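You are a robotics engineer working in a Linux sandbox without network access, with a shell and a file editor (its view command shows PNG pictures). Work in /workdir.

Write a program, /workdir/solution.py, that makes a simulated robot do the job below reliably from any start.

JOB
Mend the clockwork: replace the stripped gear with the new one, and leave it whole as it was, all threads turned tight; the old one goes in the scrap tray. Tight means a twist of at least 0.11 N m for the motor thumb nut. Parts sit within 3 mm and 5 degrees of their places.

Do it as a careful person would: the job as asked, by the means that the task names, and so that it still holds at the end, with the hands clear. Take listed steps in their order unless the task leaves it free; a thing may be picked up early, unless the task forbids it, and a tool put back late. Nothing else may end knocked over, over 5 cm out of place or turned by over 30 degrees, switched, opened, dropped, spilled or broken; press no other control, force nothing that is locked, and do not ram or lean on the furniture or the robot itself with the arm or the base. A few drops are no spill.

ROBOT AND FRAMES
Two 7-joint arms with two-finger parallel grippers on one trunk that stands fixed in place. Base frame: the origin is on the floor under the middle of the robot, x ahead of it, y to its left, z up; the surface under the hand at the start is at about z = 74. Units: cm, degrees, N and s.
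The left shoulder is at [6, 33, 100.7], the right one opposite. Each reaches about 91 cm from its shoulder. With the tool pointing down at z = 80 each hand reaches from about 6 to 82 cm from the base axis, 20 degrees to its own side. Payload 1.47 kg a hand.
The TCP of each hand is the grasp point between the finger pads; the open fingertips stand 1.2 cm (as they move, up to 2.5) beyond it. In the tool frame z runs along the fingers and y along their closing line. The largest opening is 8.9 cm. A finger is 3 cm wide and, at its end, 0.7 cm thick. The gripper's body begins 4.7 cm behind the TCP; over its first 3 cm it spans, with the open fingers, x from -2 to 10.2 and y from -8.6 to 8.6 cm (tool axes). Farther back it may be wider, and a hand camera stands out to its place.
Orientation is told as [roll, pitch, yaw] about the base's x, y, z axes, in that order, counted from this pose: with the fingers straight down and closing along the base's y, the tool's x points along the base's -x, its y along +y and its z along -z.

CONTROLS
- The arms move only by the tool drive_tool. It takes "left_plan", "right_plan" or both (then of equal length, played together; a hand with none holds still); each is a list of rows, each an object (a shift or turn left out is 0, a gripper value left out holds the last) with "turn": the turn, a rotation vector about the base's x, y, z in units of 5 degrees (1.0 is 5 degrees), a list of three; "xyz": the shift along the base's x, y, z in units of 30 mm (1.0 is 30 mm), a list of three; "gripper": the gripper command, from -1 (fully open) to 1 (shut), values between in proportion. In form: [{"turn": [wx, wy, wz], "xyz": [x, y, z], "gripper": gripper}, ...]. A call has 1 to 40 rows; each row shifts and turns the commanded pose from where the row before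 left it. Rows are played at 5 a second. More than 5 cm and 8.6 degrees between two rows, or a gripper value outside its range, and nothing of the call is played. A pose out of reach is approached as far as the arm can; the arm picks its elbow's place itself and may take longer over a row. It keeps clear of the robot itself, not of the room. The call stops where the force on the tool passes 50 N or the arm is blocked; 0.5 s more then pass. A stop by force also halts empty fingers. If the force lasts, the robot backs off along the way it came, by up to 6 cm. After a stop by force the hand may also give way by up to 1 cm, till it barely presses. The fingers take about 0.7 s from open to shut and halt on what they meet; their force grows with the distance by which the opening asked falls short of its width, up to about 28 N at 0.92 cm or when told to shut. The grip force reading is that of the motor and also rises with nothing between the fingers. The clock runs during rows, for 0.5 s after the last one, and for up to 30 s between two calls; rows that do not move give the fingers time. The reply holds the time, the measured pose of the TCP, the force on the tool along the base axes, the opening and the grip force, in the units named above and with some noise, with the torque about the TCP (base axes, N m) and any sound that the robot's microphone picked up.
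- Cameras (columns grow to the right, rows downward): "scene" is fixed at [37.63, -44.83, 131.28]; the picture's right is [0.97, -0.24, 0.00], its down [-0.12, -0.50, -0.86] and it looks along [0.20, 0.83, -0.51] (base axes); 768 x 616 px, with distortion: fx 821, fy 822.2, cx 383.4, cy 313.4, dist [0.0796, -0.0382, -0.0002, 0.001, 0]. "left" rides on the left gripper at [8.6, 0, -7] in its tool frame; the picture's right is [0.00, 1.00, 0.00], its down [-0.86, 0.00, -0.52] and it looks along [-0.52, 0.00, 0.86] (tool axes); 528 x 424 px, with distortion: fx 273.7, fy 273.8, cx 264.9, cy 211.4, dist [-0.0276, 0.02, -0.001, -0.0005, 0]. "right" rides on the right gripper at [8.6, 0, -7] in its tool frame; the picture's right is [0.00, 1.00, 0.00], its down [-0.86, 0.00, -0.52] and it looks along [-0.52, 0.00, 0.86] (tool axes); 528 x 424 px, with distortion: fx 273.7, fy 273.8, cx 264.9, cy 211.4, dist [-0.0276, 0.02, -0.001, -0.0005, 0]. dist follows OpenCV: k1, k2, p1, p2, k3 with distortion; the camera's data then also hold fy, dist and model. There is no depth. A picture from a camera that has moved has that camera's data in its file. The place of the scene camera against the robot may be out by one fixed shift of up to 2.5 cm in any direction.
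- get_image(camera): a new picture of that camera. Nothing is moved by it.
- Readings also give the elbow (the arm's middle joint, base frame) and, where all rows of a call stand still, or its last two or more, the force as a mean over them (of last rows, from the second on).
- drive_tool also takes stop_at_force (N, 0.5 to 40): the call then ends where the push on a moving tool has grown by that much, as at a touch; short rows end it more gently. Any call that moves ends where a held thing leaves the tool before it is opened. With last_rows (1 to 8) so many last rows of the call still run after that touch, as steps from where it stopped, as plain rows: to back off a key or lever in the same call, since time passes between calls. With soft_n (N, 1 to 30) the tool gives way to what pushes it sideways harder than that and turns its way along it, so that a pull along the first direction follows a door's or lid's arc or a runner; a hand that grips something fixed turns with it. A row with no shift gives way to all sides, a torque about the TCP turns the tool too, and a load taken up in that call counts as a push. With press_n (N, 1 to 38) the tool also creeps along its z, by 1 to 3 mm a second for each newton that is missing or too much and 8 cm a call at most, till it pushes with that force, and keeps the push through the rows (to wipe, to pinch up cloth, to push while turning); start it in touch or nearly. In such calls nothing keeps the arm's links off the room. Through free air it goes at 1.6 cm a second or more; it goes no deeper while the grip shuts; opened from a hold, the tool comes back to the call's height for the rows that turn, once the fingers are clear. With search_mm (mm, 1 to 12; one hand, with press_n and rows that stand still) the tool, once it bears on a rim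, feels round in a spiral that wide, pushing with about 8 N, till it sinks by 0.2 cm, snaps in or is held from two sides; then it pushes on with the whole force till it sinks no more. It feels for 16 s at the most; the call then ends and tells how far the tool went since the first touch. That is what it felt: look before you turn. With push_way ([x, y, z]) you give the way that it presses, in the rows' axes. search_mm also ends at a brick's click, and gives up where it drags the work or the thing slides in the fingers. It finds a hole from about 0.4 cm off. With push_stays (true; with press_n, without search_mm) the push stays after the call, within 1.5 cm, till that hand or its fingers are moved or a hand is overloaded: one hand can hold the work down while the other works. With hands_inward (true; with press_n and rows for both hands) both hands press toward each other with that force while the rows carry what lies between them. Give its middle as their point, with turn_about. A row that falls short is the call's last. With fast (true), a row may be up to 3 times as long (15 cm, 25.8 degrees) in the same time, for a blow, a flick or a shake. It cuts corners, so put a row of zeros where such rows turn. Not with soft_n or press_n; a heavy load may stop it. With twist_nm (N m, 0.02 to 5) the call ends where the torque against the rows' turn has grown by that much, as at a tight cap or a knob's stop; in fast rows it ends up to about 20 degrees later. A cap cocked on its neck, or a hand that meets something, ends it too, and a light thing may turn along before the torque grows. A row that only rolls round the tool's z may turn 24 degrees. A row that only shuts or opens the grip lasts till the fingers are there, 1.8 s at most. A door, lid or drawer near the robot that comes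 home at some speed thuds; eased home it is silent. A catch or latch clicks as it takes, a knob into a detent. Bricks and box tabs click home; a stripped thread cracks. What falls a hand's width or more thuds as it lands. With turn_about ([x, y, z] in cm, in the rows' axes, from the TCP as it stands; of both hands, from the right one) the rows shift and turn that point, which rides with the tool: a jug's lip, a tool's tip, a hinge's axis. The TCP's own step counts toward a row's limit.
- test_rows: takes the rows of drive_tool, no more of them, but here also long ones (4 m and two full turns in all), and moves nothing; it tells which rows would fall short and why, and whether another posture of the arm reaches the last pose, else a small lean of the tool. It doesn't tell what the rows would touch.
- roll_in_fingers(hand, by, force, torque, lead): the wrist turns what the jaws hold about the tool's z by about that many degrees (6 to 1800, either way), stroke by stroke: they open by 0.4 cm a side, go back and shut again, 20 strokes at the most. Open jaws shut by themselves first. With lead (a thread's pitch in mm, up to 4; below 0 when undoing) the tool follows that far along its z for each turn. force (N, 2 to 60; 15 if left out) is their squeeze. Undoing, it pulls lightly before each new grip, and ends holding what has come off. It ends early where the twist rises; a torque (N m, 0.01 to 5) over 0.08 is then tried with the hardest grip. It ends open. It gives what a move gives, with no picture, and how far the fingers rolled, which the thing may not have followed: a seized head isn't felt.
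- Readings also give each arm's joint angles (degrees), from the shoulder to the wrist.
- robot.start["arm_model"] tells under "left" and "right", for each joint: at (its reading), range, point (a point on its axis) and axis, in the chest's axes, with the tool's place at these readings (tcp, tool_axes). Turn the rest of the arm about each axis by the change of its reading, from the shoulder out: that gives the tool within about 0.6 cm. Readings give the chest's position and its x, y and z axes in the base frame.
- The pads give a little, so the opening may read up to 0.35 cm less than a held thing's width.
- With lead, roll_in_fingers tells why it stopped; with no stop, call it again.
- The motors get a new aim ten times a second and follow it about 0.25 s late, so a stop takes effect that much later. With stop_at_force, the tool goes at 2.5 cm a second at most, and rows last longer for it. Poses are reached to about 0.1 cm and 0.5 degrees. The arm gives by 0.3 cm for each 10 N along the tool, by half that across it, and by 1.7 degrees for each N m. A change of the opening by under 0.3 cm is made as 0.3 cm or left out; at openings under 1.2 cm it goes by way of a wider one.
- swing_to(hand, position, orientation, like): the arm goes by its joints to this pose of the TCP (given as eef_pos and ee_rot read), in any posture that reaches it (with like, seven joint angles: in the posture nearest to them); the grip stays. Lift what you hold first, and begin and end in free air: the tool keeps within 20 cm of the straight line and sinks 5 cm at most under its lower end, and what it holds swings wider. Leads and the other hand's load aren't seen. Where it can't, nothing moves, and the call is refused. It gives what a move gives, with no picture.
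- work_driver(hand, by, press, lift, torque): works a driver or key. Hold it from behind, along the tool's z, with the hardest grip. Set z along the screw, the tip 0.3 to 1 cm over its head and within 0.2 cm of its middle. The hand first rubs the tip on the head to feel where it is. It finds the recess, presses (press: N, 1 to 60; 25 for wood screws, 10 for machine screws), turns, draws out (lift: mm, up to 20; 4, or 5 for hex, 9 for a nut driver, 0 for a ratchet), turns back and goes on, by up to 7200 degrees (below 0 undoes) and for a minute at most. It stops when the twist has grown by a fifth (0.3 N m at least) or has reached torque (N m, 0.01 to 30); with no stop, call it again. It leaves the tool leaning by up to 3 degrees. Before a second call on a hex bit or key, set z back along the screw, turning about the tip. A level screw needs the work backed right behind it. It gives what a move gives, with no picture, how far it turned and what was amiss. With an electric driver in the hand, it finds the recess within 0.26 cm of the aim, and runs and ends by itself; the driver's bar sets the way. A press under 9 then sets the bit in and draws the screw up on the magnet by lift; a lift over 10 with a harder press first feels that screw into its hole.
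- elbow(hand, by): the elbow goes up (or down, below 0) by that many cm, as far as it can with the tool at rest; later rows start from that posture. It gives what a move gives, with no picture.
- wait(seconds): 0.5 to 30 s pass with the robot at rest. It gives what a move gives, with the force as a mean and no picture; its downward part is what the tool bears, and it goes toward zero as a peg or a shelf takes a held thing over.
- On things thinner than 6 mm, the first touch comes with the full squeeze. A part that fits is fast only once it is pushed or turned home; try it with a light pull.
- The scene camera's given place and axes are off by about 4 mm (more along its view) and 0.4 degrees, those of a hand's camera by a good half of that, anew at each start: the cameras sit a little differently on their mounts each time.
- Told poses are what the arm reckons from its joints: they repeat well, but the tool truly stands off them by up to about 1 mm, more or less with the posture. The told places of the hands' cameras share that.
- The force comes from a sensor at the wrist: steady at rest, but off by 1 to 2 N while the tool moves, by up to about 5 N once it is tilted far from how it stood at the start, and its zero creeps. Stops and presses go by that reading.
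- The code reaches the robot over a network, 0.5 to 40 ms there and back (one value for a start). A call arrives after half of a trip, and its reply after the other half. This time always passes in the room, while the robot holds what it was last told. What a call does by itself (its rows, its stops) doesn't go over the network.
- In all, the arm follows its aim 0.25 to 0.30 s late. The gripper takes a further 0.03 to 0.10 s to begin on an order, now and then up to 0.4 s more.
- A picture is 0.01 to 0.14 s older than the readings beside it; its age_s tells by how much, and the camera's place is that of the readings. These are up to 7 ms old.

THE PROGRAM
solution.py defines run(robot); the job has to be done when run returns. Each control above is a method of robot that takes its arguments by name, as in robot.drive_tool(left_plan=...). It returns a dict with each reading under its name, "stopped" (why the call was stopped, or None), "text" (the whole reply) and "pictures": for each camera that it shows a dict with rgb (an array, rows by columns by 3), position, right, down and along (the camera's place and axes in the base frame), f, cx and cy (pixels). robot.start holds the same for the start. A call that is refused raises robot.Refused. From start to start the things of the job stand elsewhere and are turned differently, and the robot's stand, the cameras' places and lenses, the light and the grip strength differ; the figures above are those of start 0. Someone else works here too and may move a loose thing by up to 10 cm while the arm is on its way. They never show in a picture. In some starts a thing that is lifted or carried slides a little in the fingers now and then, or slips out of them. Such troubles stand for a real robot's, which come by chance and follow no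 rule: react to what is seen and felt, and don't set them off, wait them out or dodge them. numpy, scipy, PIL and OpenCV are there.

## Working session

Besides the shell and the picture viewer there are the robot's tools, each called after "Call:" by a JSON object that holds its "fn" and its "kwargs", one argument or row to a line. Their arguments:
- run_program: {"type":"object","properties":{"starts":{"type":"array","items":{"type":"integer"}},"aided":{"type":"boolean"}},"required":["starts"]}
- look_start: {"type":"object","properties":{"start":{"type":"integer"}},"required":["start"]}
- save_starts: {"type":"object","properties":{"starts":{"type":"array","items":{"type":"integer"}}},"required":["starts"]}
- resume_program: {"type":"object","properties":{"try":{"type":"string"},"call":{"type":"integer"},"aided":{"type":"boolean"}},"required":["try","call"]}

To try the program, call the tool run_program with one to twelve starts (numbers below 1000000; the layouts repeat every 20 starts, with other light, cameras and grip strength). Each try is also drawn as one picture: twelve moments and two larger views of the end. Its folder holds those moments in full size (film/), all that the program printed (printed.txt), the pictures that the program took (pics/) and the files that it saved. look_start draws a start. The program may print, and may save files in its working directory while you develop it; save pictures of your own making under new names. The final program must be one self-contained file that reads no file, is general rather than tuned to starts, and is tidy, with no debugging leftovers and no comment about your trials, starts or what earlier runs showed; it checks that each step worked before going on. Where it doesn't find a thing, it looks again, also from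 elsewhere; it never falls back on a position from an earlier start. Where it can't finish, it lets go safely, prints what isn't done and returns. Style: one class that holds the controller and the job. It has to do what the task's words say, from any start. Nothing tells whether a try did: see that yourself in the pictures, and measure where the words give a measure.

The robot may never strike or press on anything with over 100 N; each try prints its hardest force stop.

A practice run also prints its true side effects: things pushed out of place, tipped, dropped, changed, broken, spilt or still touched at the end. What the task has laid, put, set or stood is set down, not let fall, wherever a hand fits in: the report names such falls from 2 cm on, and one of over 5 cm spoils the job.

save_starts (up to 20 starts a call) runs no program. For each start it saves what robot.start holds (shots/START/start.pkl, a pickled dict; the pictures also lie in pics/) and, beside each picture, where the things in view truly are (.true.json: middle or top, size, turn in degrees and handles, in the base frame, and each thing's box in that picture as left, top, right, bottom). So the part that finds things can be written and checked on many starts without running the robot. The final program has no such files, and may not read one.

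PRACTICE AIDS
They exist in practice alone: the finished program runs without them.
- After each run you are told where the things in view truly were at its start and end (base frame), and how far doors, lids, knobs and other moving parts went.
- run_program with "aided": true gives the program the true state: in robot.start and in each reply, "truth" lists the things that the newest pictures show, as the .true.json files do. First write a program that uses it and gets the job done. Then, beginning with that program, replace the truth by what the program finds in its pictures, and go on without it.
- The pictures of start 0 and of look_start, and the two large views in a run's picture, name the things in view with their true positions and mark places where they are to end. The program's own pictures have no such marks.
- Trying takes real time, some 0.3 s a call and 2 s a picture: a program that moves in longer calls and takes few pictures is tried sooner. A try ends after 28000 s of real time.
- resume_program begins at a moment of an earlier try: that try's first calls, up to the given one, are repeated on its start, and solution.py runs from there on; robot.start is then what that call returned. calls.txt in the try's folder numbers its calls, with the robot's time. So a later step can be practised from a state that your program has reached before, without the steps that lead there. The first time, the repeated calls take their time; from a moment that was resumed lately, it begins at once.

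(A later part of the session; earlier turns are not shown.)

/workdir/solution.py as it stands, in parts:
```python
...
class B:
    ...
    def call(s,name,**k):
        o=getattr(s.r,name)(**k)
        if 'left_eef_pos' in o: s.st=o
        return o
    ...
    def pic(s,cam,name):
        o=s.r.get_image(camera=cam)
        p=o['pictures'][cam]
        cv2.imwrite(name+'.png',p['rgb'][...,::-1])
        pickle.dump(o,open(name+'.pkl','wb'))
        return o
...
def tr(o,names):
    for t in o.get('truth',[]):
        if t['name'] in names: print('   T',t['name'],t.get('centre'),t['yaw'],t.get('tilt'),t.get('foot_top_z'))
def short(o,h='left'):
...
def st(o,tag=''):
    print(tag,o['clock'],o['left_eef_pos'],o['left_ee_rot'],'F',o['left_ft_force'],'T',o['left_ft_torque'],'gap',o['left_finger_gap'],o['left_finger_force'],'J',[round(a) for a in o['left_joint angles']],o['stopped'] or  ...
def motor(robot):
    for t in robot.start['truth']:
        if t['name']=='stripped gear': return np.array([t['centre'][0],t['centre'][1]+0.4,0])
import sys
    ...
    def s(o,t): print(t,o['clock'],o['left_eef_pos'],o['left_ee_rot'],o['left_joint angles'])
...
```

```bash
cd /workdir; cat > proto.py <<'EOF'
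import numpy as np, cv2, pickle, sys
from scipy.spatial.transform import Rotation as Rot
def G(gap): return float(np.clip(1-2*gap/8.9,-1,1))
class P:
    def __init__(s,robot):
        s.r=robot; s.st=robot.start; s.n=0; s.h='left'
        s.f=open('log.txt','w',buffering=1)
        s.cmd=s.pos(); s.R=s.rot(); s.yaw=float(s.st['left_ee_rot'][2])
        if s.yaw>20: s.yaw-=360
    def log(s,*a): print(*a,file=s.f)
    def pos(s): return np.array(s.st['left_eef_pos'],float)
    def rot(s): return Rot.from_euler('xyz',s.st['left_ee_rot'],degrees=True)
    def show(s,tag):
        o=s.st; s.log(tag,o['clock'],o['left_eef_pos'],o['left_ee_rot'],'F',o['left_ft_force'],'T',o['left_ft_torque'],'gap',o['left_finger_gap'],o['left_finger_force'],'j7',o['left_joint angles'][6],(o['stopped'] or '')[:110],{k:v for k,v in o.items() if 'sound' in k or 'heard' in k or 'rolled' in k or 'strokes' in k} or '')
    def drive(s,rows,tag='',**k):
        s.st=s.r.drive_tool(left_plan=rows,**k)
        for r in rows:
            s.cmd=s.cmd+3*np.array(r.get('xyz',[0,0,0])); w=5*np.array(r.get('turn',[0,0,0]))
            s.R=Rot.from_rotvec(w,degrees=True)*s.R; s.yaw+=w[2]
        if s.st['stopped']: s.sync()
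        elif np.linalg.norm(s.st['left_ft_force'])<1.5: s.cmd+=0.3*(s.pos()-s.cmd)
        if tag: s.show(tag)
        return s.st
    def sync(s):
        s.cmd=s.pos(); s.R=s.rot(); y=s.st['left_ee_rot'][2]; s.yaw=y+360*round((s.yaw-y)/360)
    def go(s,p,yaw=None,g=None,step=4.5,tag='go',**k):
        if yaw is None: yaw=s.yaw
        if abs(yaw-s.yaw)>100: s.spin(yaw-s.yaw)
        d=np.array(p,float)-s.cmd
        w=(Rot.from_euler('z',yaw,degrees=True)*s.R.inv()).as_rotvec(degrees=True)
        n=int(max(1,np.ceil(np.linalg.norm(d)/step),np.ceil(np.linalg.norm(w)/8.4)))
        rows=[{'xyz':list(d/n/3),'turn':list(w/n/5)} for _ in range(n)]
        if g is not None:
            for r in rows: r['gripper']=G(g)
        return s.drive(rows,tag,**k)
    def spin(s,deg,tag='',rate=24,**k):
        n=int(np.ceil(abs(deg)/rate))
        return s.drive([{'turn':[0,0,deg/n/5]} for _ in range(n)],tag,**k)
    def grip(s,gap,tag='grip'): return s.drive([{'gripper':G(gap)}],tag)
    def pic(s,name,T=()):
        o=s.r.get_image(camera='left'); s.n+=1
        o['state']={k:v for k,v in s.st.items() if k not in('pictures','truth')}
        pickle.dump(o,open('%03d_%s.pkl'%(s.n,name),'wb'))
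        for t in o.get('truth',[]):
            if any(k in t['name'] for k in T): s.log('   T',t['name'],t.get('centre'),t['yaw'],t.get('tilt'),t.get('foot_top_z'))
        return o
    def true(s,o,name,near):
        c=[np.array(t['centre']) for t in o['truth'] if t['name']==name and 'centre' in t]
        return min(c,key=lambda v:np.linalg.norm(v[:2]-near[:2]))
    def at(s,p,z): return np.array([p[0],p[1],z])
    def unscrew(s,p):
        s.go(s.at(p,86),-90,g=2.8); s.pic('overnut')
        s.go(s.at(p,86),-290); s.pic('overnut2')
        z=82.9
        for i in range(14):
            s.go(s.at(p,z),-290,tag=''); s.grip(0,''); s.spin(216,'undo%d'%i); z+=0.048
            if i>=9:
                s.go(s.at(p,z+0.15),tag='pull')
                if s.st['left_ft_force'][2]>-2.5:
                    s.go(s.at(p,z+0.5),step=0.1,tag='pull2',stop_at_force=5)
                    if not s.st['stopped']: break
                s.go(s.at(p,z),tag='')
            s.grip(2.6,''); s.spin(-216)
        s.go(s.at(p,85.5),-90,step=1); s.pic('held_nut',['nut'])
    def put(s,p,z,gap,name):
        s.go(s.at(p,s.cmd[2])); s.go(s.at(p,z+0.8)); s.pic('low_'+name,[name])
        s.go(s.at(p,z-0.3),step=0.1,stop_at_force=3,tag='setdown'); s.grip(gap); s.pic('set_'+name,[name])
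        s.go(s.at(p,z+3)); s.pic('above_'+name,[name]); s.go(s.at(p,86))
    def take(s,p,z,gap,name,lift=3.8,step=0.5):
        s.go(s.at(p,86),-90,g=gap); s.pic('high_'+name,[name]); s.go(s.at(p,z+2.5)); s.pic('over_'+name,[name])
        s.go(s.at(p,z),step=0.6); s.pic('round_'+name); s.grip(0); s.pic('grip_'+name,[name])
        s.go(s.at(p,z+1),step=0.25,stop_at_force=8,tag='lift'); s.go(s.at(p,z+lift),step=step,tag='lift'); s.pic('held_'+name,[name,'base'])
        s.go(s.at(p,max(86,z+lift)))
    def fit(s,p,z,up,name):
        s.go(s.at(p,86)); s.go(s.at(p,z+up)); s.pic('aim_'+name,[name,'base'])
        for dz in np.arange(up-0.4,-0.21,-0.4):
            s.go(s.at(p,z+dz),step=0.1,stop_at_force=5,tag='fit')
            if s.st['stopped']: break
        s.pic('fit_'+name,[name,'base'])
    def run(s):
        r=s.r
        m=[np.array(t['centre'])+[0,0.4,0] for t in r.start['truth'] if t['name']=='stripped gear'][0]; m[2]=0
        d=np.array([32,-28,105])-np.array(r.start['right_eef_pos']); n=int(np.ceil(np.linalg.norm(d)/4.5))
        r.drive_tool(right_plan=[{'xyz':list(d/n/3)}]*n)
        seen=[]
        s.go(m+[-8,12,102],-60); seen+=s.pic('survey')['truth']
        s.go(m+[-10,-12,102],-90); seen+=s.pic('survey')['truth']
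        s.go(m+[0,12,100],-90); seen+=s.pic('survey')['truth']
        gear=[np.array(t['centre']) for t in seen+r.start['truth'] if t['name']=='new gear'][0]
        tray=[np.array(t.get('top',t.get('centre'))) for t in seen+r.start['truth'] if t['name']=='scrap tray'][0]
        for yaw,off in ((-90,[0,-4,89]),(-150,[-2,-2,89]),(-210,[-2,2,89]),(-270,[0,4,89]),(-330,[3,2,89]),(-90,[0,-1,86])):
            s.go(m+off,yaw); s.pic('calib')
        A,Bn=m+[0,-6.2,0],m+[0,6.2,0]
        pa,pb,pg,pc=m+[-17,-10,0],m+[-17,-5,0],m+[-17,0,0],m+[-11.5,-3,0]
        s.unscrew(A); s.put(pa,76.85,3,'nut')
        s.unscrew(Bn); s.put(pb,76.85,3,'nut')
        C=m+[0,-1.2,0]; V=m+[0,-3.3,0]; S=m+[0,-0.4,0]
        s.take(C,81.75,5,'cover'); s.put(pc,76.65,5,'cover')
        s.go(m+[0,-4,89]); s.pic('open'); s.go(m+[-3,0,86],-50); s.pic('open')
        s.take(V,81.5,3.8,'governor'); s.put(pg,77.3,3.8,'governor')
        s.take(S,81.4,2.6,'stripped',lift=4.2); s.put(tray,78.1,2.6,'stripped')
        s.go(m+[0,-4,89]); s.pic('bare'); s.go(m+[-3,0,86],-50); s.pic('bare')
        s.go(s.at(gear,88),-90); gear=s.true(s.pic('gear'),'new gear',gear)
        s.take(gear,77.7,2.8,'new gear'); s.fit(S,81.4,3.2,'new gear'); s.grip(2.6); s.pic('free',['new gear']); s.go(s.at(S,86))
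        s.take(pg,77.3,3.8,'governor'); s.fit(V,81.5,2.8,'governor'); s.grip(3.8); s.pic('free',['governor']); s.go(s.at(V,86))
        s.take(pc,76.65,5,'cover'); s.fit(C,81.75,2.8,'cover'); s.grip(5); s.pic('free',['cover']); s.go(s.at(C,86))
        s.take(pa,76.8,3,'nut'); s.fit(A,82.9,1.8,'nut')
def run(robot):
    p=P(robot); p.run()
EOF
cp proto.py solution.py
```

```text
(no output)
```

Call:
{"fn": "run_program", "kwargs": {
  "starts": [0,1,2,4,9,16],
  "aided": true
}}

```text
start 0: the program ran to its end; ended at 374 s after 324 calls; force stops 1, the hardest at 50 N; side effects: motor base was pushed out of place; motor nut1 is still touched; picture: runs/008_start0/film.png
truly, at the start (base frame, cm): red spring barrel middle [69.1, 14.2, 77.5], turned -90.0 degrees; steel double gear middle [65.3, 14.2, 78.5], turned -90.0 degrees; new gear middle [60.7, 35.3, 75.1], turned -82.0 degrees; yellow motor cover middle [65.3, 11.6, 79.6], turned -90.0 degrees; motor winder middle [69.1, 14.2, 80.5], turned -90.0 degrees; motor thumb nut middle [65.3, 17.8, 80.8], turned -90.0 degrees; motor thumb nut middle [65.3, 5.4, 80.8], turned -90.0 degrees; stripped gear middle [65.3, 11.2, 78.8], turned -90.0 degrees; scrap tray top [51.8, 27.0, 74.4], turned -90.0 degrees; red buffer beam middle [47.8, -14.0, 74.5], turned -90.0 degrees; green boiler middle [55.8, -17.7, 76.3], turned -90.0 degrees; boiler collar middle [63.3, -14.5, 74.4], turned -90.0 degrees; motor base middle [65.3, 11.6, 77.7], turned -90.0 degrees; red buffer beam middle [47.8, -20.5, 74.5], turned -90.0 degrees; boiler collar middle [63.3, -20.7, 74.4], turned -90.0 degrees; red wheelset middle [72.3, -15.9, 76.6], turned -90.0 degrees
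truly, at the end (base frame, cm): red spring barrel middle [64.5, 11.6, 77.5], turned -101.0 degrees; steel double gear middle [60.7, 12.3, 78.5], turned -101.0 degrees; new gear middle [60.7, 35.3, 75.1], turned -82.0 degrees; green governor middle [59.6, 6.6, 79.0], turned -100.0 degrees; yellow motor cover middle [60.2, 9.8, 79.6], turned -101.0 degrees; motor winder middle [69.3, 10.0, 75.5], turned 164.0 degrees; motor thumb nut middle [61.4, 15.9, 80.8], turned -101.0 degrees; motor thumb nut middle [65.4, 5.4, 80.5], turned -105.0 degrees; stripped gear middle [60.2, 9.4, 78.8], turned -101.0 degrees; scrap tray top [51.8, 27.0, 74.4], turned -90.0 degrees; motor base middle [60.3, 9.8, 77.7], turned -101.0 degrees; boiler collar middle [63.3, -14.5, 74.4], turned -90.0 degrees; red wheelset middle [72.3, -15.9, 76.6], turned -90.0 degrees; clockwork leaflet middle [86.2, 19.3, 87.3], turned -92.0 degrees; green boiler middle [55.8, -17.7, 76.3], turned -90.0 degrees; scrap tray middle [51.8, 27.0, 75.1], turned -90.0 degrees

start 1: the program ran to its end; ended at 368 s after 336 calls; force stops 0; side effects: motor nut1 is still touched; picture: runs/008_start1/film.png
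truly, at the start (base frame, cm): red spring barrel middle [59.1, 14.2, 77.5], turned -90.0 degrees; steel double gear middle [55.3, 14.2, 78.5], turned -90.0 degrees; new gear middle [61.5, 32.0, 75.1], turned -127.0 degrees; green governor middle [55.3, 8.3, 79.0], turned -90.0 degrees; yellow motor cover middle [55.3, 11.6, 79.6], turned -90.0 degrees; motor winder middle [59.1, 14.2, 80.5], turned -90.0 degrees; motor thumb nut middle [55.3, 17.8, 80.8], turned -90.0 degrees; motor thumb nut middle [55.3, 5.4, 80.8], turned -90.0 degrees; stripped gear middle [55.3, 11.2, 78.8], turned -90.0 degrees; scrap tray top [47.0, 32.4, 74.4], turned 106.0 degrees; scrap tray middle [47.0, 32.4, 75.1], turned 106.0 degrees; motor base middle [55.3, 11.6, 77.7], turned -90.0 degrees; green boiler middle [45.8, -17.7, 76.3], turned -90.0 degrees; boiler collar middle [53.3, -14.5, 74.4], turned -90.0 degrees; red buffer beam middle [37.8, -14.0, 74.5], turned -90.0 degrees; red wheelset middle [62.3, -15.9, 76.6], turned -90.0 degrees
truly, at the end (base frame, cm): red spring barrel middle [59.1, 14.2, 77.5], turned -90.0 degrees; steel double gear middle [55.3, 14.2, 78.5], turned -90.0 degrees; green governor middle [55.3, 8.3, 79.0], turned -91.0 degrees; yellow motor cover middle [55.3, 11.6, 79.6], turned -90.0 degrees; motor winder middle [59.1, 14.2, 80.5], turned -90.0 degrees; motor thumb nut middle [38.2, 6.5, 74.6], turned 109.0 degrees; motor thumb nut middle [55.3, 5.4, 81.2], turned 108.0 degrees; stripped gear middle [47.0, 32.4, 75.5], turned -90.0 degrees; scrap tray top [47.0, 32.4, 74.4], turned 106.0 degrees; motor base middle [55.3, 11.6, 77.7], turned -90.0 degrees; boiler collar middle [53.3, -14.5, 74.4], turned -90.0 degrees; clockwork leaflet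 middle [78.1, 4.8, 87.3], turned -93.0 degrees; red wheelset middle [62.3, -15.9, 76.6], turned -90.0 degrees; green boiler middle [45.8, -17.7, 76.3], turned -90.0 degrees; boiler collar middle [53.3, -20.7, 74.4], turned -90.0 degrees; red buffer beam middle [37.8, -14.0, 74.5], turned -90.0 degrees

start 2: the program ran to its end; ended at 380 s after 338 calls; force stops 0; side effects: motor nut1 is still touched; picture: runs/008_start2/film.png
truly, at the start (base frame, cm): red spring barrel middle [49.1, 19.2, 77.5], turned -90.0 degrees; steel double gear middle [45.3, 19.2, 78.5], turned -90.0 degrees; new gear middle [40.4, 39.2, 75.1], turned 39.0 degrees; green governor middle [45.3, 13.3, 79.0], turned -90.0 degrees; yellow motor cover middle [45.3, 16.6, 79.6], turned -90.0 degrees; motor winder middle [49.1, 19.2, 80.5], turned -90.0 degrees; motor thumb nut middle [45.3, 22.8, 80.8], turned -90.0 degrees; motor thumb nut middle [45.3, 10.4, 80.8], turned -90.0 degrees; stripped gear middle [45.3, 16.2, 78.8], turned -90.0 degrees; scrap tray top [31.8, 32.0, 74.4], turned -90.0 degrees; red wheelset middle [52.3, -10.9, 76.6], turned -90.0 degrees; boiler collar middle [43.3, -9.5, 74.4], turned -90.0 degrees; scrap tray middle [31.8, 32.0, 75.1], turned -90.0 degrees; motor base middle [45.3, 16.6, 77.7], turned -90.0 degrees; green boiler middle [35.8, -12.7, 76.3], turned -90.0 degrees; red wheelset middle [52.3, -16.5, 76.6], turned -90.0 degrees
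truly, at the end (base frame, cm): red spring barrel middle [49.1, 19.2, 77.5], turned -90.0 degrees; steel double gear middle [45.3, 19.2, 78.5], turned -90.0 degrees; new gear middle [45.3, 16.2, 78.8], turned 37.0 degrees; green governor middle [45.2, 13.3, 79.0], turned -92.0 degrees; yellow motor cover middle [45.3, 16.6, 79.6], turned -91.0 degrees; motor winder middle [49.1, 19.2, 80.5], turned -90.0 degrees; motor thumb nut middle [28.4, 11.6, 74.6], turned 109.0 degrees; motor thumb nut middle [45.3, 10.4, 81.2], turned 109.0 degrees; stripped gear middle [31.8, 32.1, 75.5], turned -90.0 degrees; scrap tray top [31.8, 32.0, 74.4], turned -90.0 degrees; motor base middle [45.3, 16.6, 77.7], turned -90.0 degrees; boiler collar middle [43.3, -9.5, 74.4], turned -90.0 degrees; red wheelset middle [52.3, -10.9, 76.6], turned -90.0 degrees; clockwork leaflet middle [68.9, 19.5, 87.3], turned -88.0 degrees; green boiler middle [35.8, -12.7, 76.3], turned -90.0 degrees; scrap tray middle [31.8, 32.0, 75.1], turned -90.0 degrees

start 4: the program ran to its end; ended at 381 s after 339 calls; force stops 0; side effects: motor nut1 is still touched; picture: runs/008_start4/film.png
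truly, at the start (base frame, cm): red spring barrel middle [59.1, 24.2, 77.5], turned -90.0 degrees; steel double gear middle [55.3, 24.2, 78.5], turned -90.0 degrees; new gear middle [50.8, 43.1, 75.1], turned 119.0 degrees; yellow motor cover middle [55.3, 21.6, 79.6], turned -90.0 degrees; motor winder middle [59.1, 24.2, 80.5], turned -90.0 degrees; motor thumb nut middle [55.3, 27.8, 80.8], turned -90.0 degrees; motor thumb nut middle [55.3, 15.4, 80.8], turned -90.0 degrees; stripped gear middle [55.3, 21.2, 78.8], turned -90.0 degrees; scrap tray top [41.8, 37.0, 74.4], turned -90.0 degrees; green boiler middle [45.8, -7.7, 76.3], turned -90.0 degrees; boiler collar middle [53.3, -4.5, 74.4], turned -90.0 degrees; red buffer beam middle [37.8, -4.0, 74.5], turned -90.0 degrees; red wheelset middle [62.3, -5.9, 76.6], turned -90.0 degrees; boiler collar middle [53.3, -10.7, 74.4], turned -90.0 degrees; red buffer beam middle [37.8, -10.5, 74.5], turned -90.0 degrees; scrap tray middle [41.8, 37.0, 75.1], turned -90.0 degrees
truly, at the end (base frame, cm): red spring barrel middle [59.1, 24.2, 77.5], turned -90.0 degrees; steel double gear middle [55.3, 24.2, 78.5], turned -90.0 degrees; new gear middle [55.3, 21.2, 78.8], turned 114.0 degrees; green governor middle [55.3, 18.3, 79.0], turned -90.0 degrees; yellow motor cover middle [55.3, 21.6, 79.6], turned -90.0 degrees; motor winder middle [59.0, 24.3, 80.5], turned -90.0 degrees; motor thumb nut middle [38.3, 16.7, 74.6], turned 108.0 degrees; motor thumb nut middle [55.3, 15.4, 81.2], turned 108.0 degrees; stripped gear middle [41.8, 37.0, 75.5], turned -90.0 degrees; scrap tray top [41.8, 37.0, 74.4], turned -90.0 degrees; motor base middle [55.3, 21.6, 77.7], turned -90.0 degrees; boiler collar middle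 [53.3, -4.5, 74.4], turned -90.0 degrees; red wheelset middle [62.3, -5.9, 76.6], turned -90.0 degrees; green boiler middle [45.8, -7.7, 76.3], turned -90.0 degrees; scrap tray middle [41.8, 37.0, 75.1], turned -90.0 degrees; boiler collar middle [53.3, -10.7, 74.4], turned -90.0 degrees

start 9: the program ran to its end; ended at 380 s after 341 calls; force stops 0; side effects: motor nut1 is still touched; picture: runs/008_start9/film.png
truly, at the start (base frame, cm): red spring barrel middle [49.1, 14.2, 77.5], turned -90.0 degrees; steel double gear middle [45.3, 14.2, 78.5], turned -90.0 degrees; new gear middle [50.8, 24.4, 75.1], turned 167.0 degrees; green governor middle [45.3, 8.3, 79.0], turned -90.0 degrees; yellow motor cover middle [45.3, 11.6, 79.6], turned -90.0 degrees; motor winder middle [49.1, 14.2, 80.5], turned -90.0 degrees; motor thumb nut middle [45.3, 17.8, 80.8], turned -90.0 degrees; motor thumb nut middle [45.3, 5.4, 80.8], turned -90.0 degrees; stripped gear middle [45.3, 11.2, 78.8], turned -90.0 degrees; scrap tray top [39.8, 35.1, 74.4], turned 48.0 degrees; motor base middle [45.3, 11.6, 77.7], turned -90.0 degrees; clockwork leaflet middle [70.3, -1.5, 87.3], turned -90.0 degrees; red wheelset middle [52.3, -15.9, 76.6], turned -90.0 degrees; boiler collar middle [43.3, -14.5, 74.4], turned -90.0 degrees; green boiler middle [35.8, -17.7, 76.3], turned -90.0 degrees; red wheelset middle [52.3, -21.5, 76.6], turned -90.0 degrees
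truly, at the end (base frame, cm): red spring barrel middle [49.1, 14.2, 77.5], turned -90.0 degrees; steel double gear middle [45.3, 14.2, 78.5], turned -90.0 degrees; new gear middle [45.3, 11.2, 78.8], turned 164.0 degrees; green governor middle [45.3, 8.3, 79.0], turned -90.0 degrees; yellow motor cover middle [45.3, 11.5, 79.6], turned -90.0 degrees; motor winder middle [49.1, 14.2, 80.5], turned -90.0 degrees; motor thumb nut middle [28.3, 6.7, 74.6], turned 109.0 degrees; motor thumb nut middle [45.3, 5.4, 81.2], turned -106.0 degrees; stripped gear middle [39.9, 35.1, 75.5], turned -90.0 degrees; scrap tray top [39.8, 35.1, 74.4], turned 48.0 degrees; motor base middle [45.3, 11.6, 77.7], turned -90.0 degrees; boiler collar middle [43.3, -14.5, 74.4], turned -90.0 degrees; red wheelset middle [52.3, -15.9, 76.6], turned -90.0 degrees; clockwork leaflet middle [70.3, -1.5, 87.3], turned -90.0 degrees; green boiler middle [35.8, -17.7, 76.3], turned -90.0 degrees; boiler collar middle [43.3, -20.7, 74.4], turned -90.0 degrees

start 16: the program ran to its end; ended at 361 s after 329 calls; force stops 1, the hardest at 83 N; side effects: motor nut1 is still touched; picture: runs/008_start16/film.png
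truly, at the start (base frame, cm): red spring barrel middle [49.1, 14.2, 77.5], turned -90.0 degrees; steel double gear middle [45.3, 14.2, 78.5], turned -90.0 degrees; new gear middle [49.3, 24.7, 75.1], turned -139.0 degrees; green governor middle [45.3, 8.3, 79.0], turned -90.0 degrees; yellow motor cover middle [45.3, 11.6, 79.6], turned -90.0 degrees; motor winder middle [49.1, 14.2, 80.5], turned -90.0 degrees; motor thumb nut middle [45.3, 17.8, 80.8], turned -90.0 degrees; motor thumb nut middle [45.3, 5.4, 80.8], turned -90.0 degrees; stripped gear middle [45.3, 11.2, 78.8], turned -90.0 degrees; scrap tray top [34.6, 28.1, 74.4], turned -80.0 degrees; motor base middle [45.3, 11.6, 77.7], turned -90.0 degrees; clockwork leaflet middle [66.4, 13.3, 87.3], turned -94.0 degrees; red wheelset middle [52.3, -15.9, 76.6], turned -90.0 degrees; boiler collar middle [43.3, -14.5, 74.4], turned -90.0 degrees; green boiler middle [35.8, -17.7, 76.3], turned -90.0 degrees; red wheelset middle [52.3, -21.5, 76.6], turned -90.0 degrees
truly, at the end (base frame, cm): red spring barrel middle [49.1, 14.2, 77.5], turned -90.0 degrees; steel double gear middle [45.3, 14.3, 78.5], turned -90.0 degrees; new gear middle [45.3, 11.3, 78.8], turned -139.0 degrees; green governor middle [45.3, 8.3, 79.0], turned -90.0 degrees; yellow motor cover middle [35.3, 2.2, 74.5], turned -91.0 degrees; motor winder middle [49.1, 14.3, 80.5], turned -90.0 degrees; motor thumb nut middle [28.4, 6.7, 74.6], turned 108.0 degrees; motor thumb nut middle [45.3, 5.5, 81.2], turned -106.0 degrees; stripped gear middle [34.6, 28.1, 75.5], turned -90.0 degrees; scrap tray top [34.6, 28.1, 74.4], turned -80.0 degrees; motor base middle [45.3, 11.7, 77.7], turned -90.0 degrees; clockwork leaflet middle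 [66.4, 13.3, 87.3], turned -94.0 degrees; boiler collar middle [43.3, -14.5, 74.4], turned -90.0 degrees; red wheelset middle [52.3, -15.9, 76.6], turned -90.0 degrees; green boiler middle [35.8, -17.7, 76.3], turned -90.0 degrees; scrap tray middle [34.6, 28.1, 75.1], turned -80.0 degrees
```

```bash
cd /workdir; cat runs/008_start1/log.txt | grep -v "^go" | cut -c1-210
```

```text
undo0 30.7 [55.26, 5.44, 82.92] [0.0, 0.0, -73.7] F [-2.3, 1.7, 0.8] T [0.04, -0.02, -0.02] gap 1.85 27.7 j7 150.3  
undo1 38.2 [55.26, 5.39, 83.01] [0.1, -0.2, -74.0] F [0.4, -0.7, -0.5] T [0.0, 0.01, 0.03] gap 1.88 27.9 j7 150.1  
undo2 45.6 [55.28, 5.41, 83.03] [0.2, -0.1, -73.8] F [-2.9, 1.8, 2.7] T [0.02, 0.03, -0.03] gap 1.88 27.6 j7 150.9  
undo3 53.5 [55.28, 5.4, 83.02] [0.2, -0.1, -73.7] F [0.4, -0.5, -0.5] T [-0.01, 0.03, 0.02] gap 1.88 28.1 j7 150.5  
undo4 61.0 [55.31, 5.36, 83.17] [0.2, -0.3, -73.7] F [-0.9, -1.9, 2.2] T [-0.01, 0.01, -0.02] gap 1.85 27.9 j7 150.5  
undo5 68.5 [55.28, 5.45, 83.19] [0.1, 0.0, -73.9] F [-0.2, 2.3, 0.1] T [0.04, -0.04, 0.02] gap 1.85 27.8 j7 150.7  
undo6 75.9 [55.27, 5.37, 83.24] [0.3, -0.1, -73.4] F [-1.4, 0.3, 2.3] T [0.03, -0.08, -0.02] gap 1.88 27.9 j7 151.6  
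undo7 83.5 [55.27, 5.38, 83.29] [0.1, 0.0, -73.7] F [-1.3, 0.4, 1.7] T [0.02, -0.13, 0.0] gap 1.88 28.0 j7 151.0  
undo8 91.0 [55.29, 5.38, 83.33] [0.2, -0.1, -74.0] F [0.0, -0.1, -0.5] T [0.04, -0.02, 0.01] gap 1.88 27.8 j7 150.3  
undo9 98.4 [55.27, 5.4, 83.37] [0.2, -0.1, -73.8] F [-0.9, 0.9, 2.1] T [0.01, 0.04, -0.01] gap 1.85 27.9 j7 151.2  
pull 99.2 [55.27, 5.4, 83.37] [0.1, -0.1, -73.9] F [1.0, -0.4, -2.8] T [-0.03, 0.0, 0.02] gap 1.85 28.0 j7 151.0  
undo10 107.6 [55.3, 5.38, 83.37] [-0.1, 0.0, -73.8] F [0.1, -0.6, -0.4] T [0.04, -0.01, 0.0] gap 1.85 28.1 j7 151.0  
pull 108.3 [55.3, 5.38, 83.59] [-0.1, 0.0, -74.1] F [0.2, 0.1, -0.8] T [-0.03, 0.01, 0.01] gap 1.85 28.2 j7 150.7  
pull2 109.7 [55.32, 5.37, 83.93] [-0.1, 0.0, -74.1] F [0.1, 0.1, -0.7] T [0.01, 0.0, -0.01] gap 1.85 28.0 j7 150.6  
   T motor thumb nut [55.3, 17.8, 80.8] -90.0 0 [80.1, 81.4]
   T motor thumb nut [55.3, 5.5, 83.4] 109.0 0 [82.7, 84.0]
   T motor thumb nut [55.3, 17.8, 80.8] -90.0 0 [80.1, 81.4]
   T motor thumb nut [38.3, 1.7, 75.5] 108.0 0 [74.9, 76.2]
setdown 116.3 [38.32, 1.6, 76.79] [0.2, 0.0, -90.1] F [0.0, 0.0, -0.3] T [0.0, 0.0, 0.01] gap 1.85 27.7 j7 154.4 stopped in row 12 (left hand): the force on the tool changed by as much as was asked; the command
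grip 117.3 [38.32, 1.6, 76.79] [0.1, 0.0, -90.1] F [0.0, 0.0, -0.4] T [0.0, -0.01, 0.01] gap 2.97 0.1 j7 154.4  
   T motor thumb nut [55.3, 17.8, 80.8] -90.0 0 [80.1, 81.4]
   T motor thumb nut [38.3, 1.7, 74.6] 108.0 0 [74.0, 75.3]
   T motor thumb nut [55.3, 17.8, 80.8] -90.0 0 [80.1, 81.4]
   T motor thumb nut [38.3, 1.7, 74.6] 108.0 0 [74.0, 75.3]
undo0 128.2 [55.27, 17.8, 82.88] [0.0, -0.2, -73.7] F [-0.2, -0.5, -0.1] T [0.05, -0.02, 0.02] gap 1.85 28.1 j7 135.0  
undo1 135.8 [55.27, 17.84, 82.96] [-0.2, -0.2, -73.7] F [-2.5, 1.1, 0.1] T [0.0, -0.02, -0.01] gap 1.88 27.9 j7 135.3  
undo2 143.4 [55.26, 17.82, 83.0] [-0.1, -0.1, -73.9] F [0.5, 0.0, -0.4] T [0.02, -0.01, -0.02] gap 1.88 27.6 j7 135.3  
undo3 150.8 [55.28, 17.78, 83.01] [-0.2, 0.0, -73.8] F [0.2, -0.2, -0.5] T [-0.01, 0.04, 0.01] gap 1.88 28.0 j7 135.4  
undo4 158.2 [55.29, 17.8, 83.18] [-0.1, 0.0, -73.6] F [-1.0, 0.4, 2.1] T [0.0, 0.07, -0.02] gap 1.85 28.0 j7 135.1  
undo5 165.7 [55.3, 17.84, 83.2] [-0.1, 0.0, -73.5] F [-0.8, 0.9, 1.9] T [0.01, 0.05, 0.0] gap 1.85 27.6 j7 135.6  
undo6 173.1 [55.32, 17.74, 83.24] [-0.1, -0.2, -73.7] F [-1.0, -2.3, 2.2] T [-0.04, 0.05, -0.01] gap 1.88 27.9 j7 135.1  
undo7 180.7 [55.28, 17.8, 83.21] [0.1, -0.1, -73.7] F [0.3, -0.1, -0.4] T [0.03, -0.03, -0.01] gap 1.88 28.2 j7 135.4  
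undo8 188.1 [55.29, 17.83, 83.36] [0.0, -0.2, -73.6] F [-0.8, 0.6, 2.5] T [0.01, 0.03, -0.02] gap 1.88 27.5 j7 135.1  
undo9 196.1 [55.29, 17.84, 83.36] [-0.1, -0.1, -73.6] F [0.1, 0.9, -0.2] T [0.06, 0.0, -0.02] gap 1.85 28.0 j7 135.3  
pull 196.8 [55.29, 17.84, 83.36] [-0.2, 0.0, -73.7] F [-2.0, 0.9, -1.9] T [0.06, 0.02, 0.01] gap 1.85 27.6 j7 135.2  
pull2 198.0 [55.31, 17.85, 83.36] [-0.1, 0.0, -73.8] F [-1.4, 1.0, -0.6] T [0.01, 0.02, -0.02] gap 1.85 27.5 j7 135.1 stopped in row 3 (left hand): the force on the tool changed by as much as was asked; the com
undo10 206.2 [55.27, 17.85, 83.37] [0.0, 0.1, -73.9] F [0.5, 2.5, -0.1] T [0.05, 0.02, 0.0] gap 1.88 27.8 j7 135.0  
pull 207.0 [55.27, 17.84, 83.51] [0.0, 0.1, -74.1] F [1.0, 2.4, -0.9] T [0.07, -0.02, 0.0] gap 1.88 27.4 j7 134.8  
pull2 208.3 [55.33, 17.78, 83.97] [0.0, 0.1, -74.2] F [-0.3, 1.0, 0.1] T [0.01, 0.0, 0.0] gap 1.88 28.4 j7 134.3  
   T motor thumb nut [55.2, 17.7, 83.4] 110.0 0 [82.7, 84.0]
   T motor thumb nut [38.3, 1.7, 74.6] 108.0 0 [74.0, 75.3]
   T motor thumb nut [38.2, 6.5, 75.5] 109.0 0 [74.8, 76.2]
   T motor thumb nut [38.3, 1.7, 74.6] 108.0 0 [74.0, 75.3]
setdown 214.7 [38.28, 6.58, 76.75] [-0.2, -0.1, -90.0] F [0.3, 0.0, -0.5] T [-0.01, 0.02, 0.0] gap 1.88 28.1 j7 146.0 stopped in row 11 (left hand): the force on the tool changed by as much as was asked; the co
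grip 215.7 [38.28, 6.59, 76.75] [-0.2, -0.1, -90.0] F [0.2, 0.0, -0.6] T [0.01, 0.03, 0.0] gap 2.97 0.1 j7 146.0  
   T motor thumb nut [38.2, 6.5, 74.6] 109.0 0 [74.0, 75.3]
   T motor thumb nut [38.3, 1.7, 74.6] 108.0 0 [74.0, 75.3]
   T motor thumb nut [38.2, 6.5, 74.6] 109.0 0 [74.0, 75.3]
   T motor thumb nut [38.3, 1.7, 74.6] 108.0 0 [74.0, 75.3]
   T yellow motor cover [55.3, 11.6, 79.6] -90.0 0 [79.1, 80.1]
   T yellow motor cover [55.3, 11.6, 79.6] -90.0 0 [79.1, 80.1]
grip 222.6 [55.27, 10.39, 81.77] [0.2, 0.2, -90.0] F [-0.1, -0.1, 0.0] T [0.01, 0.01, 0.0] gap 3.81 28.0 j7 131.0  
   T yellow motor cover [55.2, 11.6, 79.6] -90.0 0 [79.1, 80.1]
lift 224.0 [55.25, 10.41, 82.73] [0.2, 0.2, -90.0] F [0.0, -0.1, -1.0] T [0.02, -0.01, -0.01] gap 3.81 27.3 j7 130.4  
lift 225.7 [55.26, 10.41, 85.55] [0.1, 0.2, -90.0] F [0.0, 0.0, -0.9] T [0.01, 0.02, 0.01] gap 3.81 28.4 j7 128.6  
   T yellow motor cover [55.2, 11.6, 83.4] -90.0 0 [82.8, 83.9]
   T motor base [55.3, 11.6, 77.7] -90.0 0 [74.0, 81.4]
   T yellow motor cover [43.8, 9.8, 75.2] -90.0 0 [74.7, 75.7]
setdown 231.6 [43.83, 8.55, 76.71] [0.2, 0.1, -90.1] F [0.1, 0.3, 0.0] T [-0.05, 0.0, 0.01] gap 3.81 28.5 j7 141.2 stopped in row 10 (left hand): the force on the tool changed by as much as was asked; the comma
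grip 232.5 [43.83, 8.55, 76.7] [0.2, 0.1, -90.1] F [0.2, 0.1, -0.6] T [-0.02, 0.02, 0.0] gap 4.96 0.0 j7 141.2  
   T yellow motor cover [43.8, 9.8, 74.5] -90.0 0 [74.0, 75.1]
   T yellow motor cover [43.8, 9.8, 74.5] -90.0 0 [74.0, 75.1]
   T green governor [55.3, 8.3, 79.0] -90.0 0 [78.2, 79.9]
   T green governor [55.3, 8.3, 79.0] -90.0 0 [78.2, 79.9]
grip 242.1 [55.28, 8.3, 81.49] [-0.2, 0.2, -89.7] F [-0.1, 0.3, 0.0] T [0.0, -0.03, 0.0] gap 2.6 27.7 j7 133.7  
   T green governor [55.3, 8.3, 79.0] -90.0 0 [78.2, 79.9]
lift 243.7 [55.28, 8.3, 82.43] [-0.2, 0.2, -89.7] F [0.0, 0.1, -1.0] T [-0.02, 0.01, 0.01] gap 2.6 28.4 j7 133.1  
lift 245.5 [55.28, 8.38, 85.35] [-0.2, 0.2, -89.7] F [-0.1, -0.2, -0.7] T [0.04, -0.01, -0.01] gap 2.6 27.8 j7 131.4  
   T green governor [55.3, 8.4, 82.9] -90.0 0 [82.0, 83.8]
   T motor base [55.3, 11.6, 77.7] -90.0 0 [74.0, 81.4]
   T green governor [38.3, 11.6, 75.6] -91.0 0 [74.8, 76.5]
setdown 251.6 [38.27, 11.62, 77.33] [0.0, 0.0, -90.2] F [-0.1, -0.3, -0.1] T [0.04, 0.0, 0.01] gap 2.6 28.0 j7 136.1 stopped in row 11 (left hand): the force on the tool changed by as much as was asked; the com
grip 252.5 [38.27, 11.63, 77.33] [0.0, 0.0, -90.2] F [-0.1, -0.2, -0.4] T [0.02, -0.01, 0.0] gap 3.81 0.1 j7 136.1  
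   T green governor [38.2, 11.7, 74.9] -90.0 0 [74.0, 75.7]
   T green governor [38.2, 11.7, 74.9] -90.0 0 [74.0, 75.7]
   T stripped gear [55.3, 11.2, 78.8] -90.0 0 [77.7, 79.9]
   T stripped gear [55.3, 11.2, 78.8] -90.0 0 [77.7, 79.9]
grip 259.2 [55.34, 11.21, 81.41] [0.0, 0.0, -89.7] F [-0.1, 0.0, -0.7] T [0.0, 0.01, 0.0] gap 1.29 27.6 j7 132.2  
   T stripped gear [55.3, 11.2, 78.8] -90.0 0 [77.7, 79.9]
lift 260.6 [55.28, 11.19, 82.46] [0.0, 0.0, -89.7] F [0.0, 0.2, -1.1] T [-0.01, -0.02, 0.0] gap 1.29 27.8 j7 131.5  
lift 262.6 [55.25, 11.18, 85.65] [0.0, 0.0, -89.7] F [0.0, 0.0, -1.2] T [0.01, -0.01, -0.01] gap 1.29 27.7 j7 129.5  
   T stripped gear [55.3, 11.2, 83.0] -90.0 0 [81.9, 84.1]
   T motor base [55.3, 11.6, 77.7] -90.0 0 [74.0, 81.4]
   T stripped gear [47.0, 32.3, 76.2] -90.0 0 [75.1, 77.4]
setdown 269.1 [47.03, 32.35, 78.14] [0.0, 0.0, -89.7] F [-0.1, -0.2, -0.7] T [0.03, -0.01, 0.01] gap 1.29 28.4 j7 101.7 stopped in row 12 (left hand): the force on the tool changed by as much as was asked; the 
grip 270.5 [47.03, 32.35, 78.14] [0.0, 0.0, -89.7] F [-0.1, -0.2, -0.5] T [0.02, -0.01, 0.01] gap 2.6 0.0 j7 101.7  
   T stripped gear [47.0, 32.4, 75.5] -90.0 0 [74.4, 76.6]
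   T stripped gear [47.0, 32.4, 75.5] -90.0 0 [74.4, 76.6]
   T new gear [61.5, 32.0, 75.1] -127.0 0 [74.0, 76.2]
   T new gear [61.5, 32.0, 75.1] -127.0 0 [74.0, 76.2]
grip 281.5 [61.85, 31.85, 78.66] [1.0, 0.6, -90.2] F [0.9, 2.7, 9.3] T [0.0, 0.03, 0.02] gap 0.0 22.0 j7 109.0 stopped in row 1 (left hand): the arm was blocked (forearm on something outside); the commanded pos
   T new gear [62.0, 31.7, 75.1] -111.0 0 [74.0, 76.3]
lift 282.7 [61.46, 31.49, 78.72] [0.0, -0.2, -90.7] F [-0.1, 0.0, -0.5] T [-0.01, -0.02, 0.0] gap 0.0 21.8 j7 108.0 stopped in row 2 (left hand): the held thing left the tool; the commanded pose is now the meas
lift 284.4 [61.55, 32.09, 81.47] [0.1, -0.2, -90.7] F [-0.1, 0.0, -0.8] T [0.01, -0.01, 0.01] gap 0.0 21.6 j7 105.8  
   T new gear [61.9, 31.7, 75.1] -111.0 0 [74.0, 76.2]
   T motor base [55.3, 11.6, 77.7] -90.0 0 [74.0, 81.4]
   T new gear [61.9, 31.7, 75.1] -111.0 0 [74.0, 76.2]
   T motor base [55.3, 11.6, 77.7] -90.0 0 [74.0, 81.4]
fit 289.1 [55.27, 11.23, 84.19] [0.1, -0.2, -90.7] F [0.0, -0.2, -0.5] T [0.02, -0.01, 0.0] gap 0.0 21.9 j7 128.9  
fit 290.5 [55.29, 11.22, 83.74] [0.1, -0.2, -90.7] F [-0.1, -0.2, -0.5] T [0.02, -0.03, 0.01] gap 0.0 21.9 j7 129.1  
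fit 291.9 [55.33, 11.22, 83.4] [0.1, -0.2, -90.6] F [-0.1, -0.2, -0.4] T [0.03, -0.02, -0.01] gap 0.0 21.7 j7 129.3  
fit 293.4 [55.3, 11.25, 82.93] [0.1, -0.2, -90.7] F [-0.1, -0.2, -0.3] T [0.02, -0.02, 0.0] gap 0.0 22.0 j7 129.5  
fit 295.1 [55.32, 11.25, 82.88] [0.1, -0.2, -90.7] F [-0.3, 0.2, 0.1] T [-0.01, -0.02, 0.0] gap 0.0 21.3 j7 129.5 stopped in row 4 (left hand): the force on the tool changed by as much as was asked; the command
   T new gear [61.9, 31.7, 75.1] -111.0 0 [74.0, 76.2]
   T motor base [55.3, 11.6, 77.7] -90.0 0 [74.0, 81.4]
grip 296.3 [55.32, 11.25, 82.88] [0.1, -0.2, -90.6] F [-0.1, 0.1, -0.4] T [-0.01, -0.01, -0.01] gap 2.6 0.1 j7 129.5  
   T new gear [61.9, 31.7, 75.1] -111.0 0 [74.0, 76.2]
   T green governor [38.2, 11.7, 74.9] -90.0 0 [74.0, 75.7]
   T green governor [38.2, 11.7, 74.9] -90.0 0 [74.0, 75.7]
grip 302.1 [38.3, 11.58, 77.32] [0.0, 0.0, -89.9] F [-0.3, 0.0, -0.4] T [0.01, -0.03, 0.01] gap 2.6 27.7 j7 136.9  
   T green governor [38.3, 11.7, 74.9] -90.0 0 [74.0, 75.7]
lift 303.5 [38.28, 11.59, 78.34] [0.0, 0.0, -89.9] F [-0.1, 0.2, -0.8] T [-0.02, -0.02, 0.0] gap 2.6 28.1 j7 133.9  
lift 305.3 [38.3, 11.55, 81.1] [0.0, 0.0, -89.9] F [0.0, 0.2, -0.8] T [-0.02, 0.0, 0.0] gap 2.6 27.9 j7 125.1  
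   T green governor [38.3, 11.7, 78.6] -90.0 0 [77.8, 79.5]
   T motor base [55.3, 11.6, 77.7] -90.0 0 [74.0, 81.4]
   T green governor [55.3, 8.4, 81.8] -90.0 0 [81.0, 82.7]
   T motor base [55.3, 11.6, 77.7] -90.0 0 [74.0, 81.4]
fit 311.4 [55.34, 8.29, 83.91] [0.0, 0.0, -89.9] F [0.0, 0.0, -0.7] T [0.0, -0.02, 0.0] gap 2.6 27.4 j7 134.7  
fit 313.0 [55.35, 8.32, 83.51] [0.0, 0.0, -89.9] F [-0.2, -0.2, -0.6] T [-0.01, -0.03, 0.01] gap 2.6 28.1 j7 134.9  
fit 314.5 [55.35, 8.27, 83.02] [0.0, 0.0, -89.9] F [-0.1, -0.1, -0.8] T [0.01, -0.02, 0.0] gap 2.6 28.2 j7 135.1  
fit 315.9 [55.34, 8.27, 82.68] [0.0, 0.0, -89.9] F [-0.2, -0.1, -0.7] T [-0.01, -0.02, 0.01] gap 2.6 28.5 j7 135.3  
fit 317.3 [55.34, 8.29, 82.35] [0.0, 0.0, -89.9] F [0.0, -0.2, -0.7] T [0.01, 0.01, 0.0] gap 2.6 27.8 j7 135.4  
fit 318.8 [55.35, 8.29, 81.87] [0.0, 0.0, -89.9] F [-0.1, -0.1, -0.6] T [0.01, 0.0, 0.0] gap 2.6 27.8 j7 135.6  
fit 320.2 [55.35, 8.26, 81.48] [0.0, 0.0, -89.9] F [-0.1, -0.2, -0.8] T [0.03, -0.01, 0.0] gap 2.6 28.1 j7 135.8  
   T green governor [55.3, 8.3, 79.1] -90.0 0 [78.2, 79.9]
   T motor base [55.3, 11.6, 77.7] -90.0 0 [74.0, 81.4]
grip 321.2 [55.35, 8.26, 81.49] [0.0, 0.0, -89.9] F [-0.1, -0.1, -0.5] T [0.02, -0.01, 0.0] gap 3.81 0.1 j7 135.8  
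   T green governor [55.3, 8.3, 79.0] -91.0 0 [78.2, 79.9]
   T yellow motor cover [43.8, 9.8, 74.5] -90.0 0 [74.0, 75.1]
   T yellow motor cover [43.8, 9.8, 74.5] -90.0 0 [74.0, 75.1]
grip 328.9 [43.83, 8.7, 76.66] [0.0, 0.0, -89.9] F [-0.6, 0.5, 1.0] T [0.16, 0.01, 0.05] gap 3.81 28.1 j7 144.7  
   T yellow motor cover [43.8, 9.8, 74.5] -90.0 0 [74.0, 75.1]
lift 330.3 [43.79, 8.69, 77.61] [0.0, 0.0, -89.9] F [-0.2, -0.1, -1.1] T [0.01, -0.04, 0.0] gap 3.81 27.8 j7 143.4  
lift 332.1 [43.81, 8.63, 80.53] [-0.1, 0.0, -89.8] F [0.2, 0.0, -1.1] T [0.0, 0.02, 0.01] gap 3.81 28.2 j7 139.0  
   T yellow motor cover [43.8, 9.8, 78.4] -90.0 0 [77.9, 78.9]
   T motor base [55.3, 11.6, 77.7] -90.0 0 [74.0, 81.4]
   T yellow motor cover [55.2, 11.4, 82.4] -90.0 0 [81.9, 82.9]
   T motor base [55.3, 11.6, 77.7] -90.0 0 [74.0, 81.4]
fit 337.3 [55.28, 10.42, 84.15] [0.0, 0.0, -89.9] F [0.0, 0.1, -0.9] T [-0.03, -0.01, 0.01] gap 3.81 27.7 j7 132.7  
fit 338.9 [55.32, 10.41, 83.74] [-0.1, 0.0, -89.8] F [-0.1, 0.0, -0.8] T [0.0, -0.02, 0.01] gap 3.81 27.8 j7 132.9  
fit 340.2 [55.28, 10.41, 83.36] [-0.1, 0.0, -89.8] F [-0.1, 0.2, -1.0] T [-0.04, -0.01, 0.02] gap 3.81 27.4 j7 133.1  
fit 341.8 [55.3, 10.41, 82.98] [0.0, 0.0, -89.8] F [-0.2, 0.3, -1.0] T [-0.02, -0.01, 0.01] gap 3.81 28.0 j7 133.3  
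fit 343.4 [55.3, 10.47, 82.58] [0.0, 0.1, -89.8] F [0.1, 2.5, -0.1] T [0.07, -0.03, 0.0] gap 3.81 27.7 j7 133.6  
fit 344.8 [55.26, 10.46, 82.16] [0.0, 0.2, -89.9] F [0.1, 3.1, 0.1] T [0.1, -0.04, -0.02] gap 3.81 27.6 j7 133.8  
fit 346.3 [55.26, 10.45, 81.83] [0.0, 0.0, -89.8] F [0.2, 0.6, -0.7] T [0.02, -0.07, 0.03] gap 3.81 28.0 j7 133.9  
   T yellow motor cover [55.2, 11.6, 79.7] -90.0 0 [79.2, 80.2]
   T motor base [55.3, 11.6, 77.7] -90.0 0 [74.0, 81.4]
grip 347.3 [55.31, 10.37, 81.8] [0.0, 0.0, -89.8] F [-0.2, -0.1, -0.5] T [0.01, -0.04, 0.0] gap 4.96 0.0 j7 133.9  
   T yellow motor cover [55.3, 11.6, 79.6] -90.0 0 [79.1, 80.1]
   T motor thumb nut [38.2, 6.5, 74.6] 109.0 0 [74.0, 75.3]
   T motor thumb nut [38.3, 1.7, 74.6] 108.0 0 [74.0, 75.3]
   T motor thumb nut [38.2, 6.5, 74.6] 109.0 0 [74.0, 75.3]
   T motor thumb nut [38.3, 1.7, 74.6] 108.0 0 [74.0, 75.3]
grip 354.1 [38.38, 1.57, 76.85] [-0.2, 0.2, -89.9] F [0.0, 0.3, -0.4] T [-0.03, -0.01, 0.01] gap 1.85 27.8 j7 156.8  
   T motor thumb nut [38.2, 6.5, 74.6] 109.0 0 [74.0, 75.3]
   T motor thumb nut [38.4, 1.6, 74.7] 108.0 0 [74.0, 75.3]
lift 355.5 [38.33, 1.57, 77.8] [-0.2, 0.2, -89.9] F [0.0, 0.1, -0.7] T [-0.02, -0.01, 0.0] gap 1.85 27.6 j7 155.4  
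lift 357.3 [38.29, 1.55, 80.58] [-0.1, 0.2, -89.9] F [-0.3, 0.2, -0.9] T [-0.03, -0.04, -0.01] gap 1.85 27.8 j7 152.3  
   T motor thumb nut [38.2, 6.5, 74.6] 109.0 0 [74.0, 75.3]
   T motor thumb nut [38.3, 1.6, 78.4] 108.0 0 [77.8, 79.1]
   T motor base [55.3, 11.6, 77.7] -90.0 0 [74.0, 81.4]
   T motor thumb nut [38.2, 6.5, 74.6] 109.0 0 [74.0, 75.3]
   T motor thumb nut [55.3, 5.5, 82.5] 108.0 0 [81.9, 83.2]
   T motor base [55.3, 11.6, 77.7] -90.0 0 [74.0, 81.4]
fit 363.6 [55.3, 5.44, 84.24] [-0.2, 0.3, -89.9] F [-0.1, 0.1, -0.8] T [0.0, -0.02, 0.0] gap 1.85 27.6 j7 138.2  
fit 365.0 [55.31, 5.4, 83.88] [-0.1, 0.2, -89.9] F [0.4, -0.6, -0.6] T [-0.02, 0.0, 0.0] gap 1.85 28.0 j7 138.3  
fit 366.4 [55.29, 5.39, 83.43] [-0.2, 0.2, -90.0] F [-0.2, -0.8, -0.7] T [-0.02, 0.0, 0.0] gap 1.85 28.0 j7 138.6  
fit 368.0 [55.29, 5.39, 83.43] [-0.2, 0.2, -89.9] F [-0.4, -1.0, -0.1] T [-0.04, -0.01, 0.01] gap 1.85 28.1 j7 138.6 stopped in row 4 (left hand): the force on the tool changed by as much as was asked; the comm
   T motor thumb nut [38.2, 6.5, 74.6] 109.0 0 [74.0, 75.3]
   T motor thumb nut [55.3, 5.4, 81.2] 108.0 0 [80.6, 81.9]
   T motor base [55.3, 11.6, 77.7] -90.0 0 [74.0, 81.4]
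```

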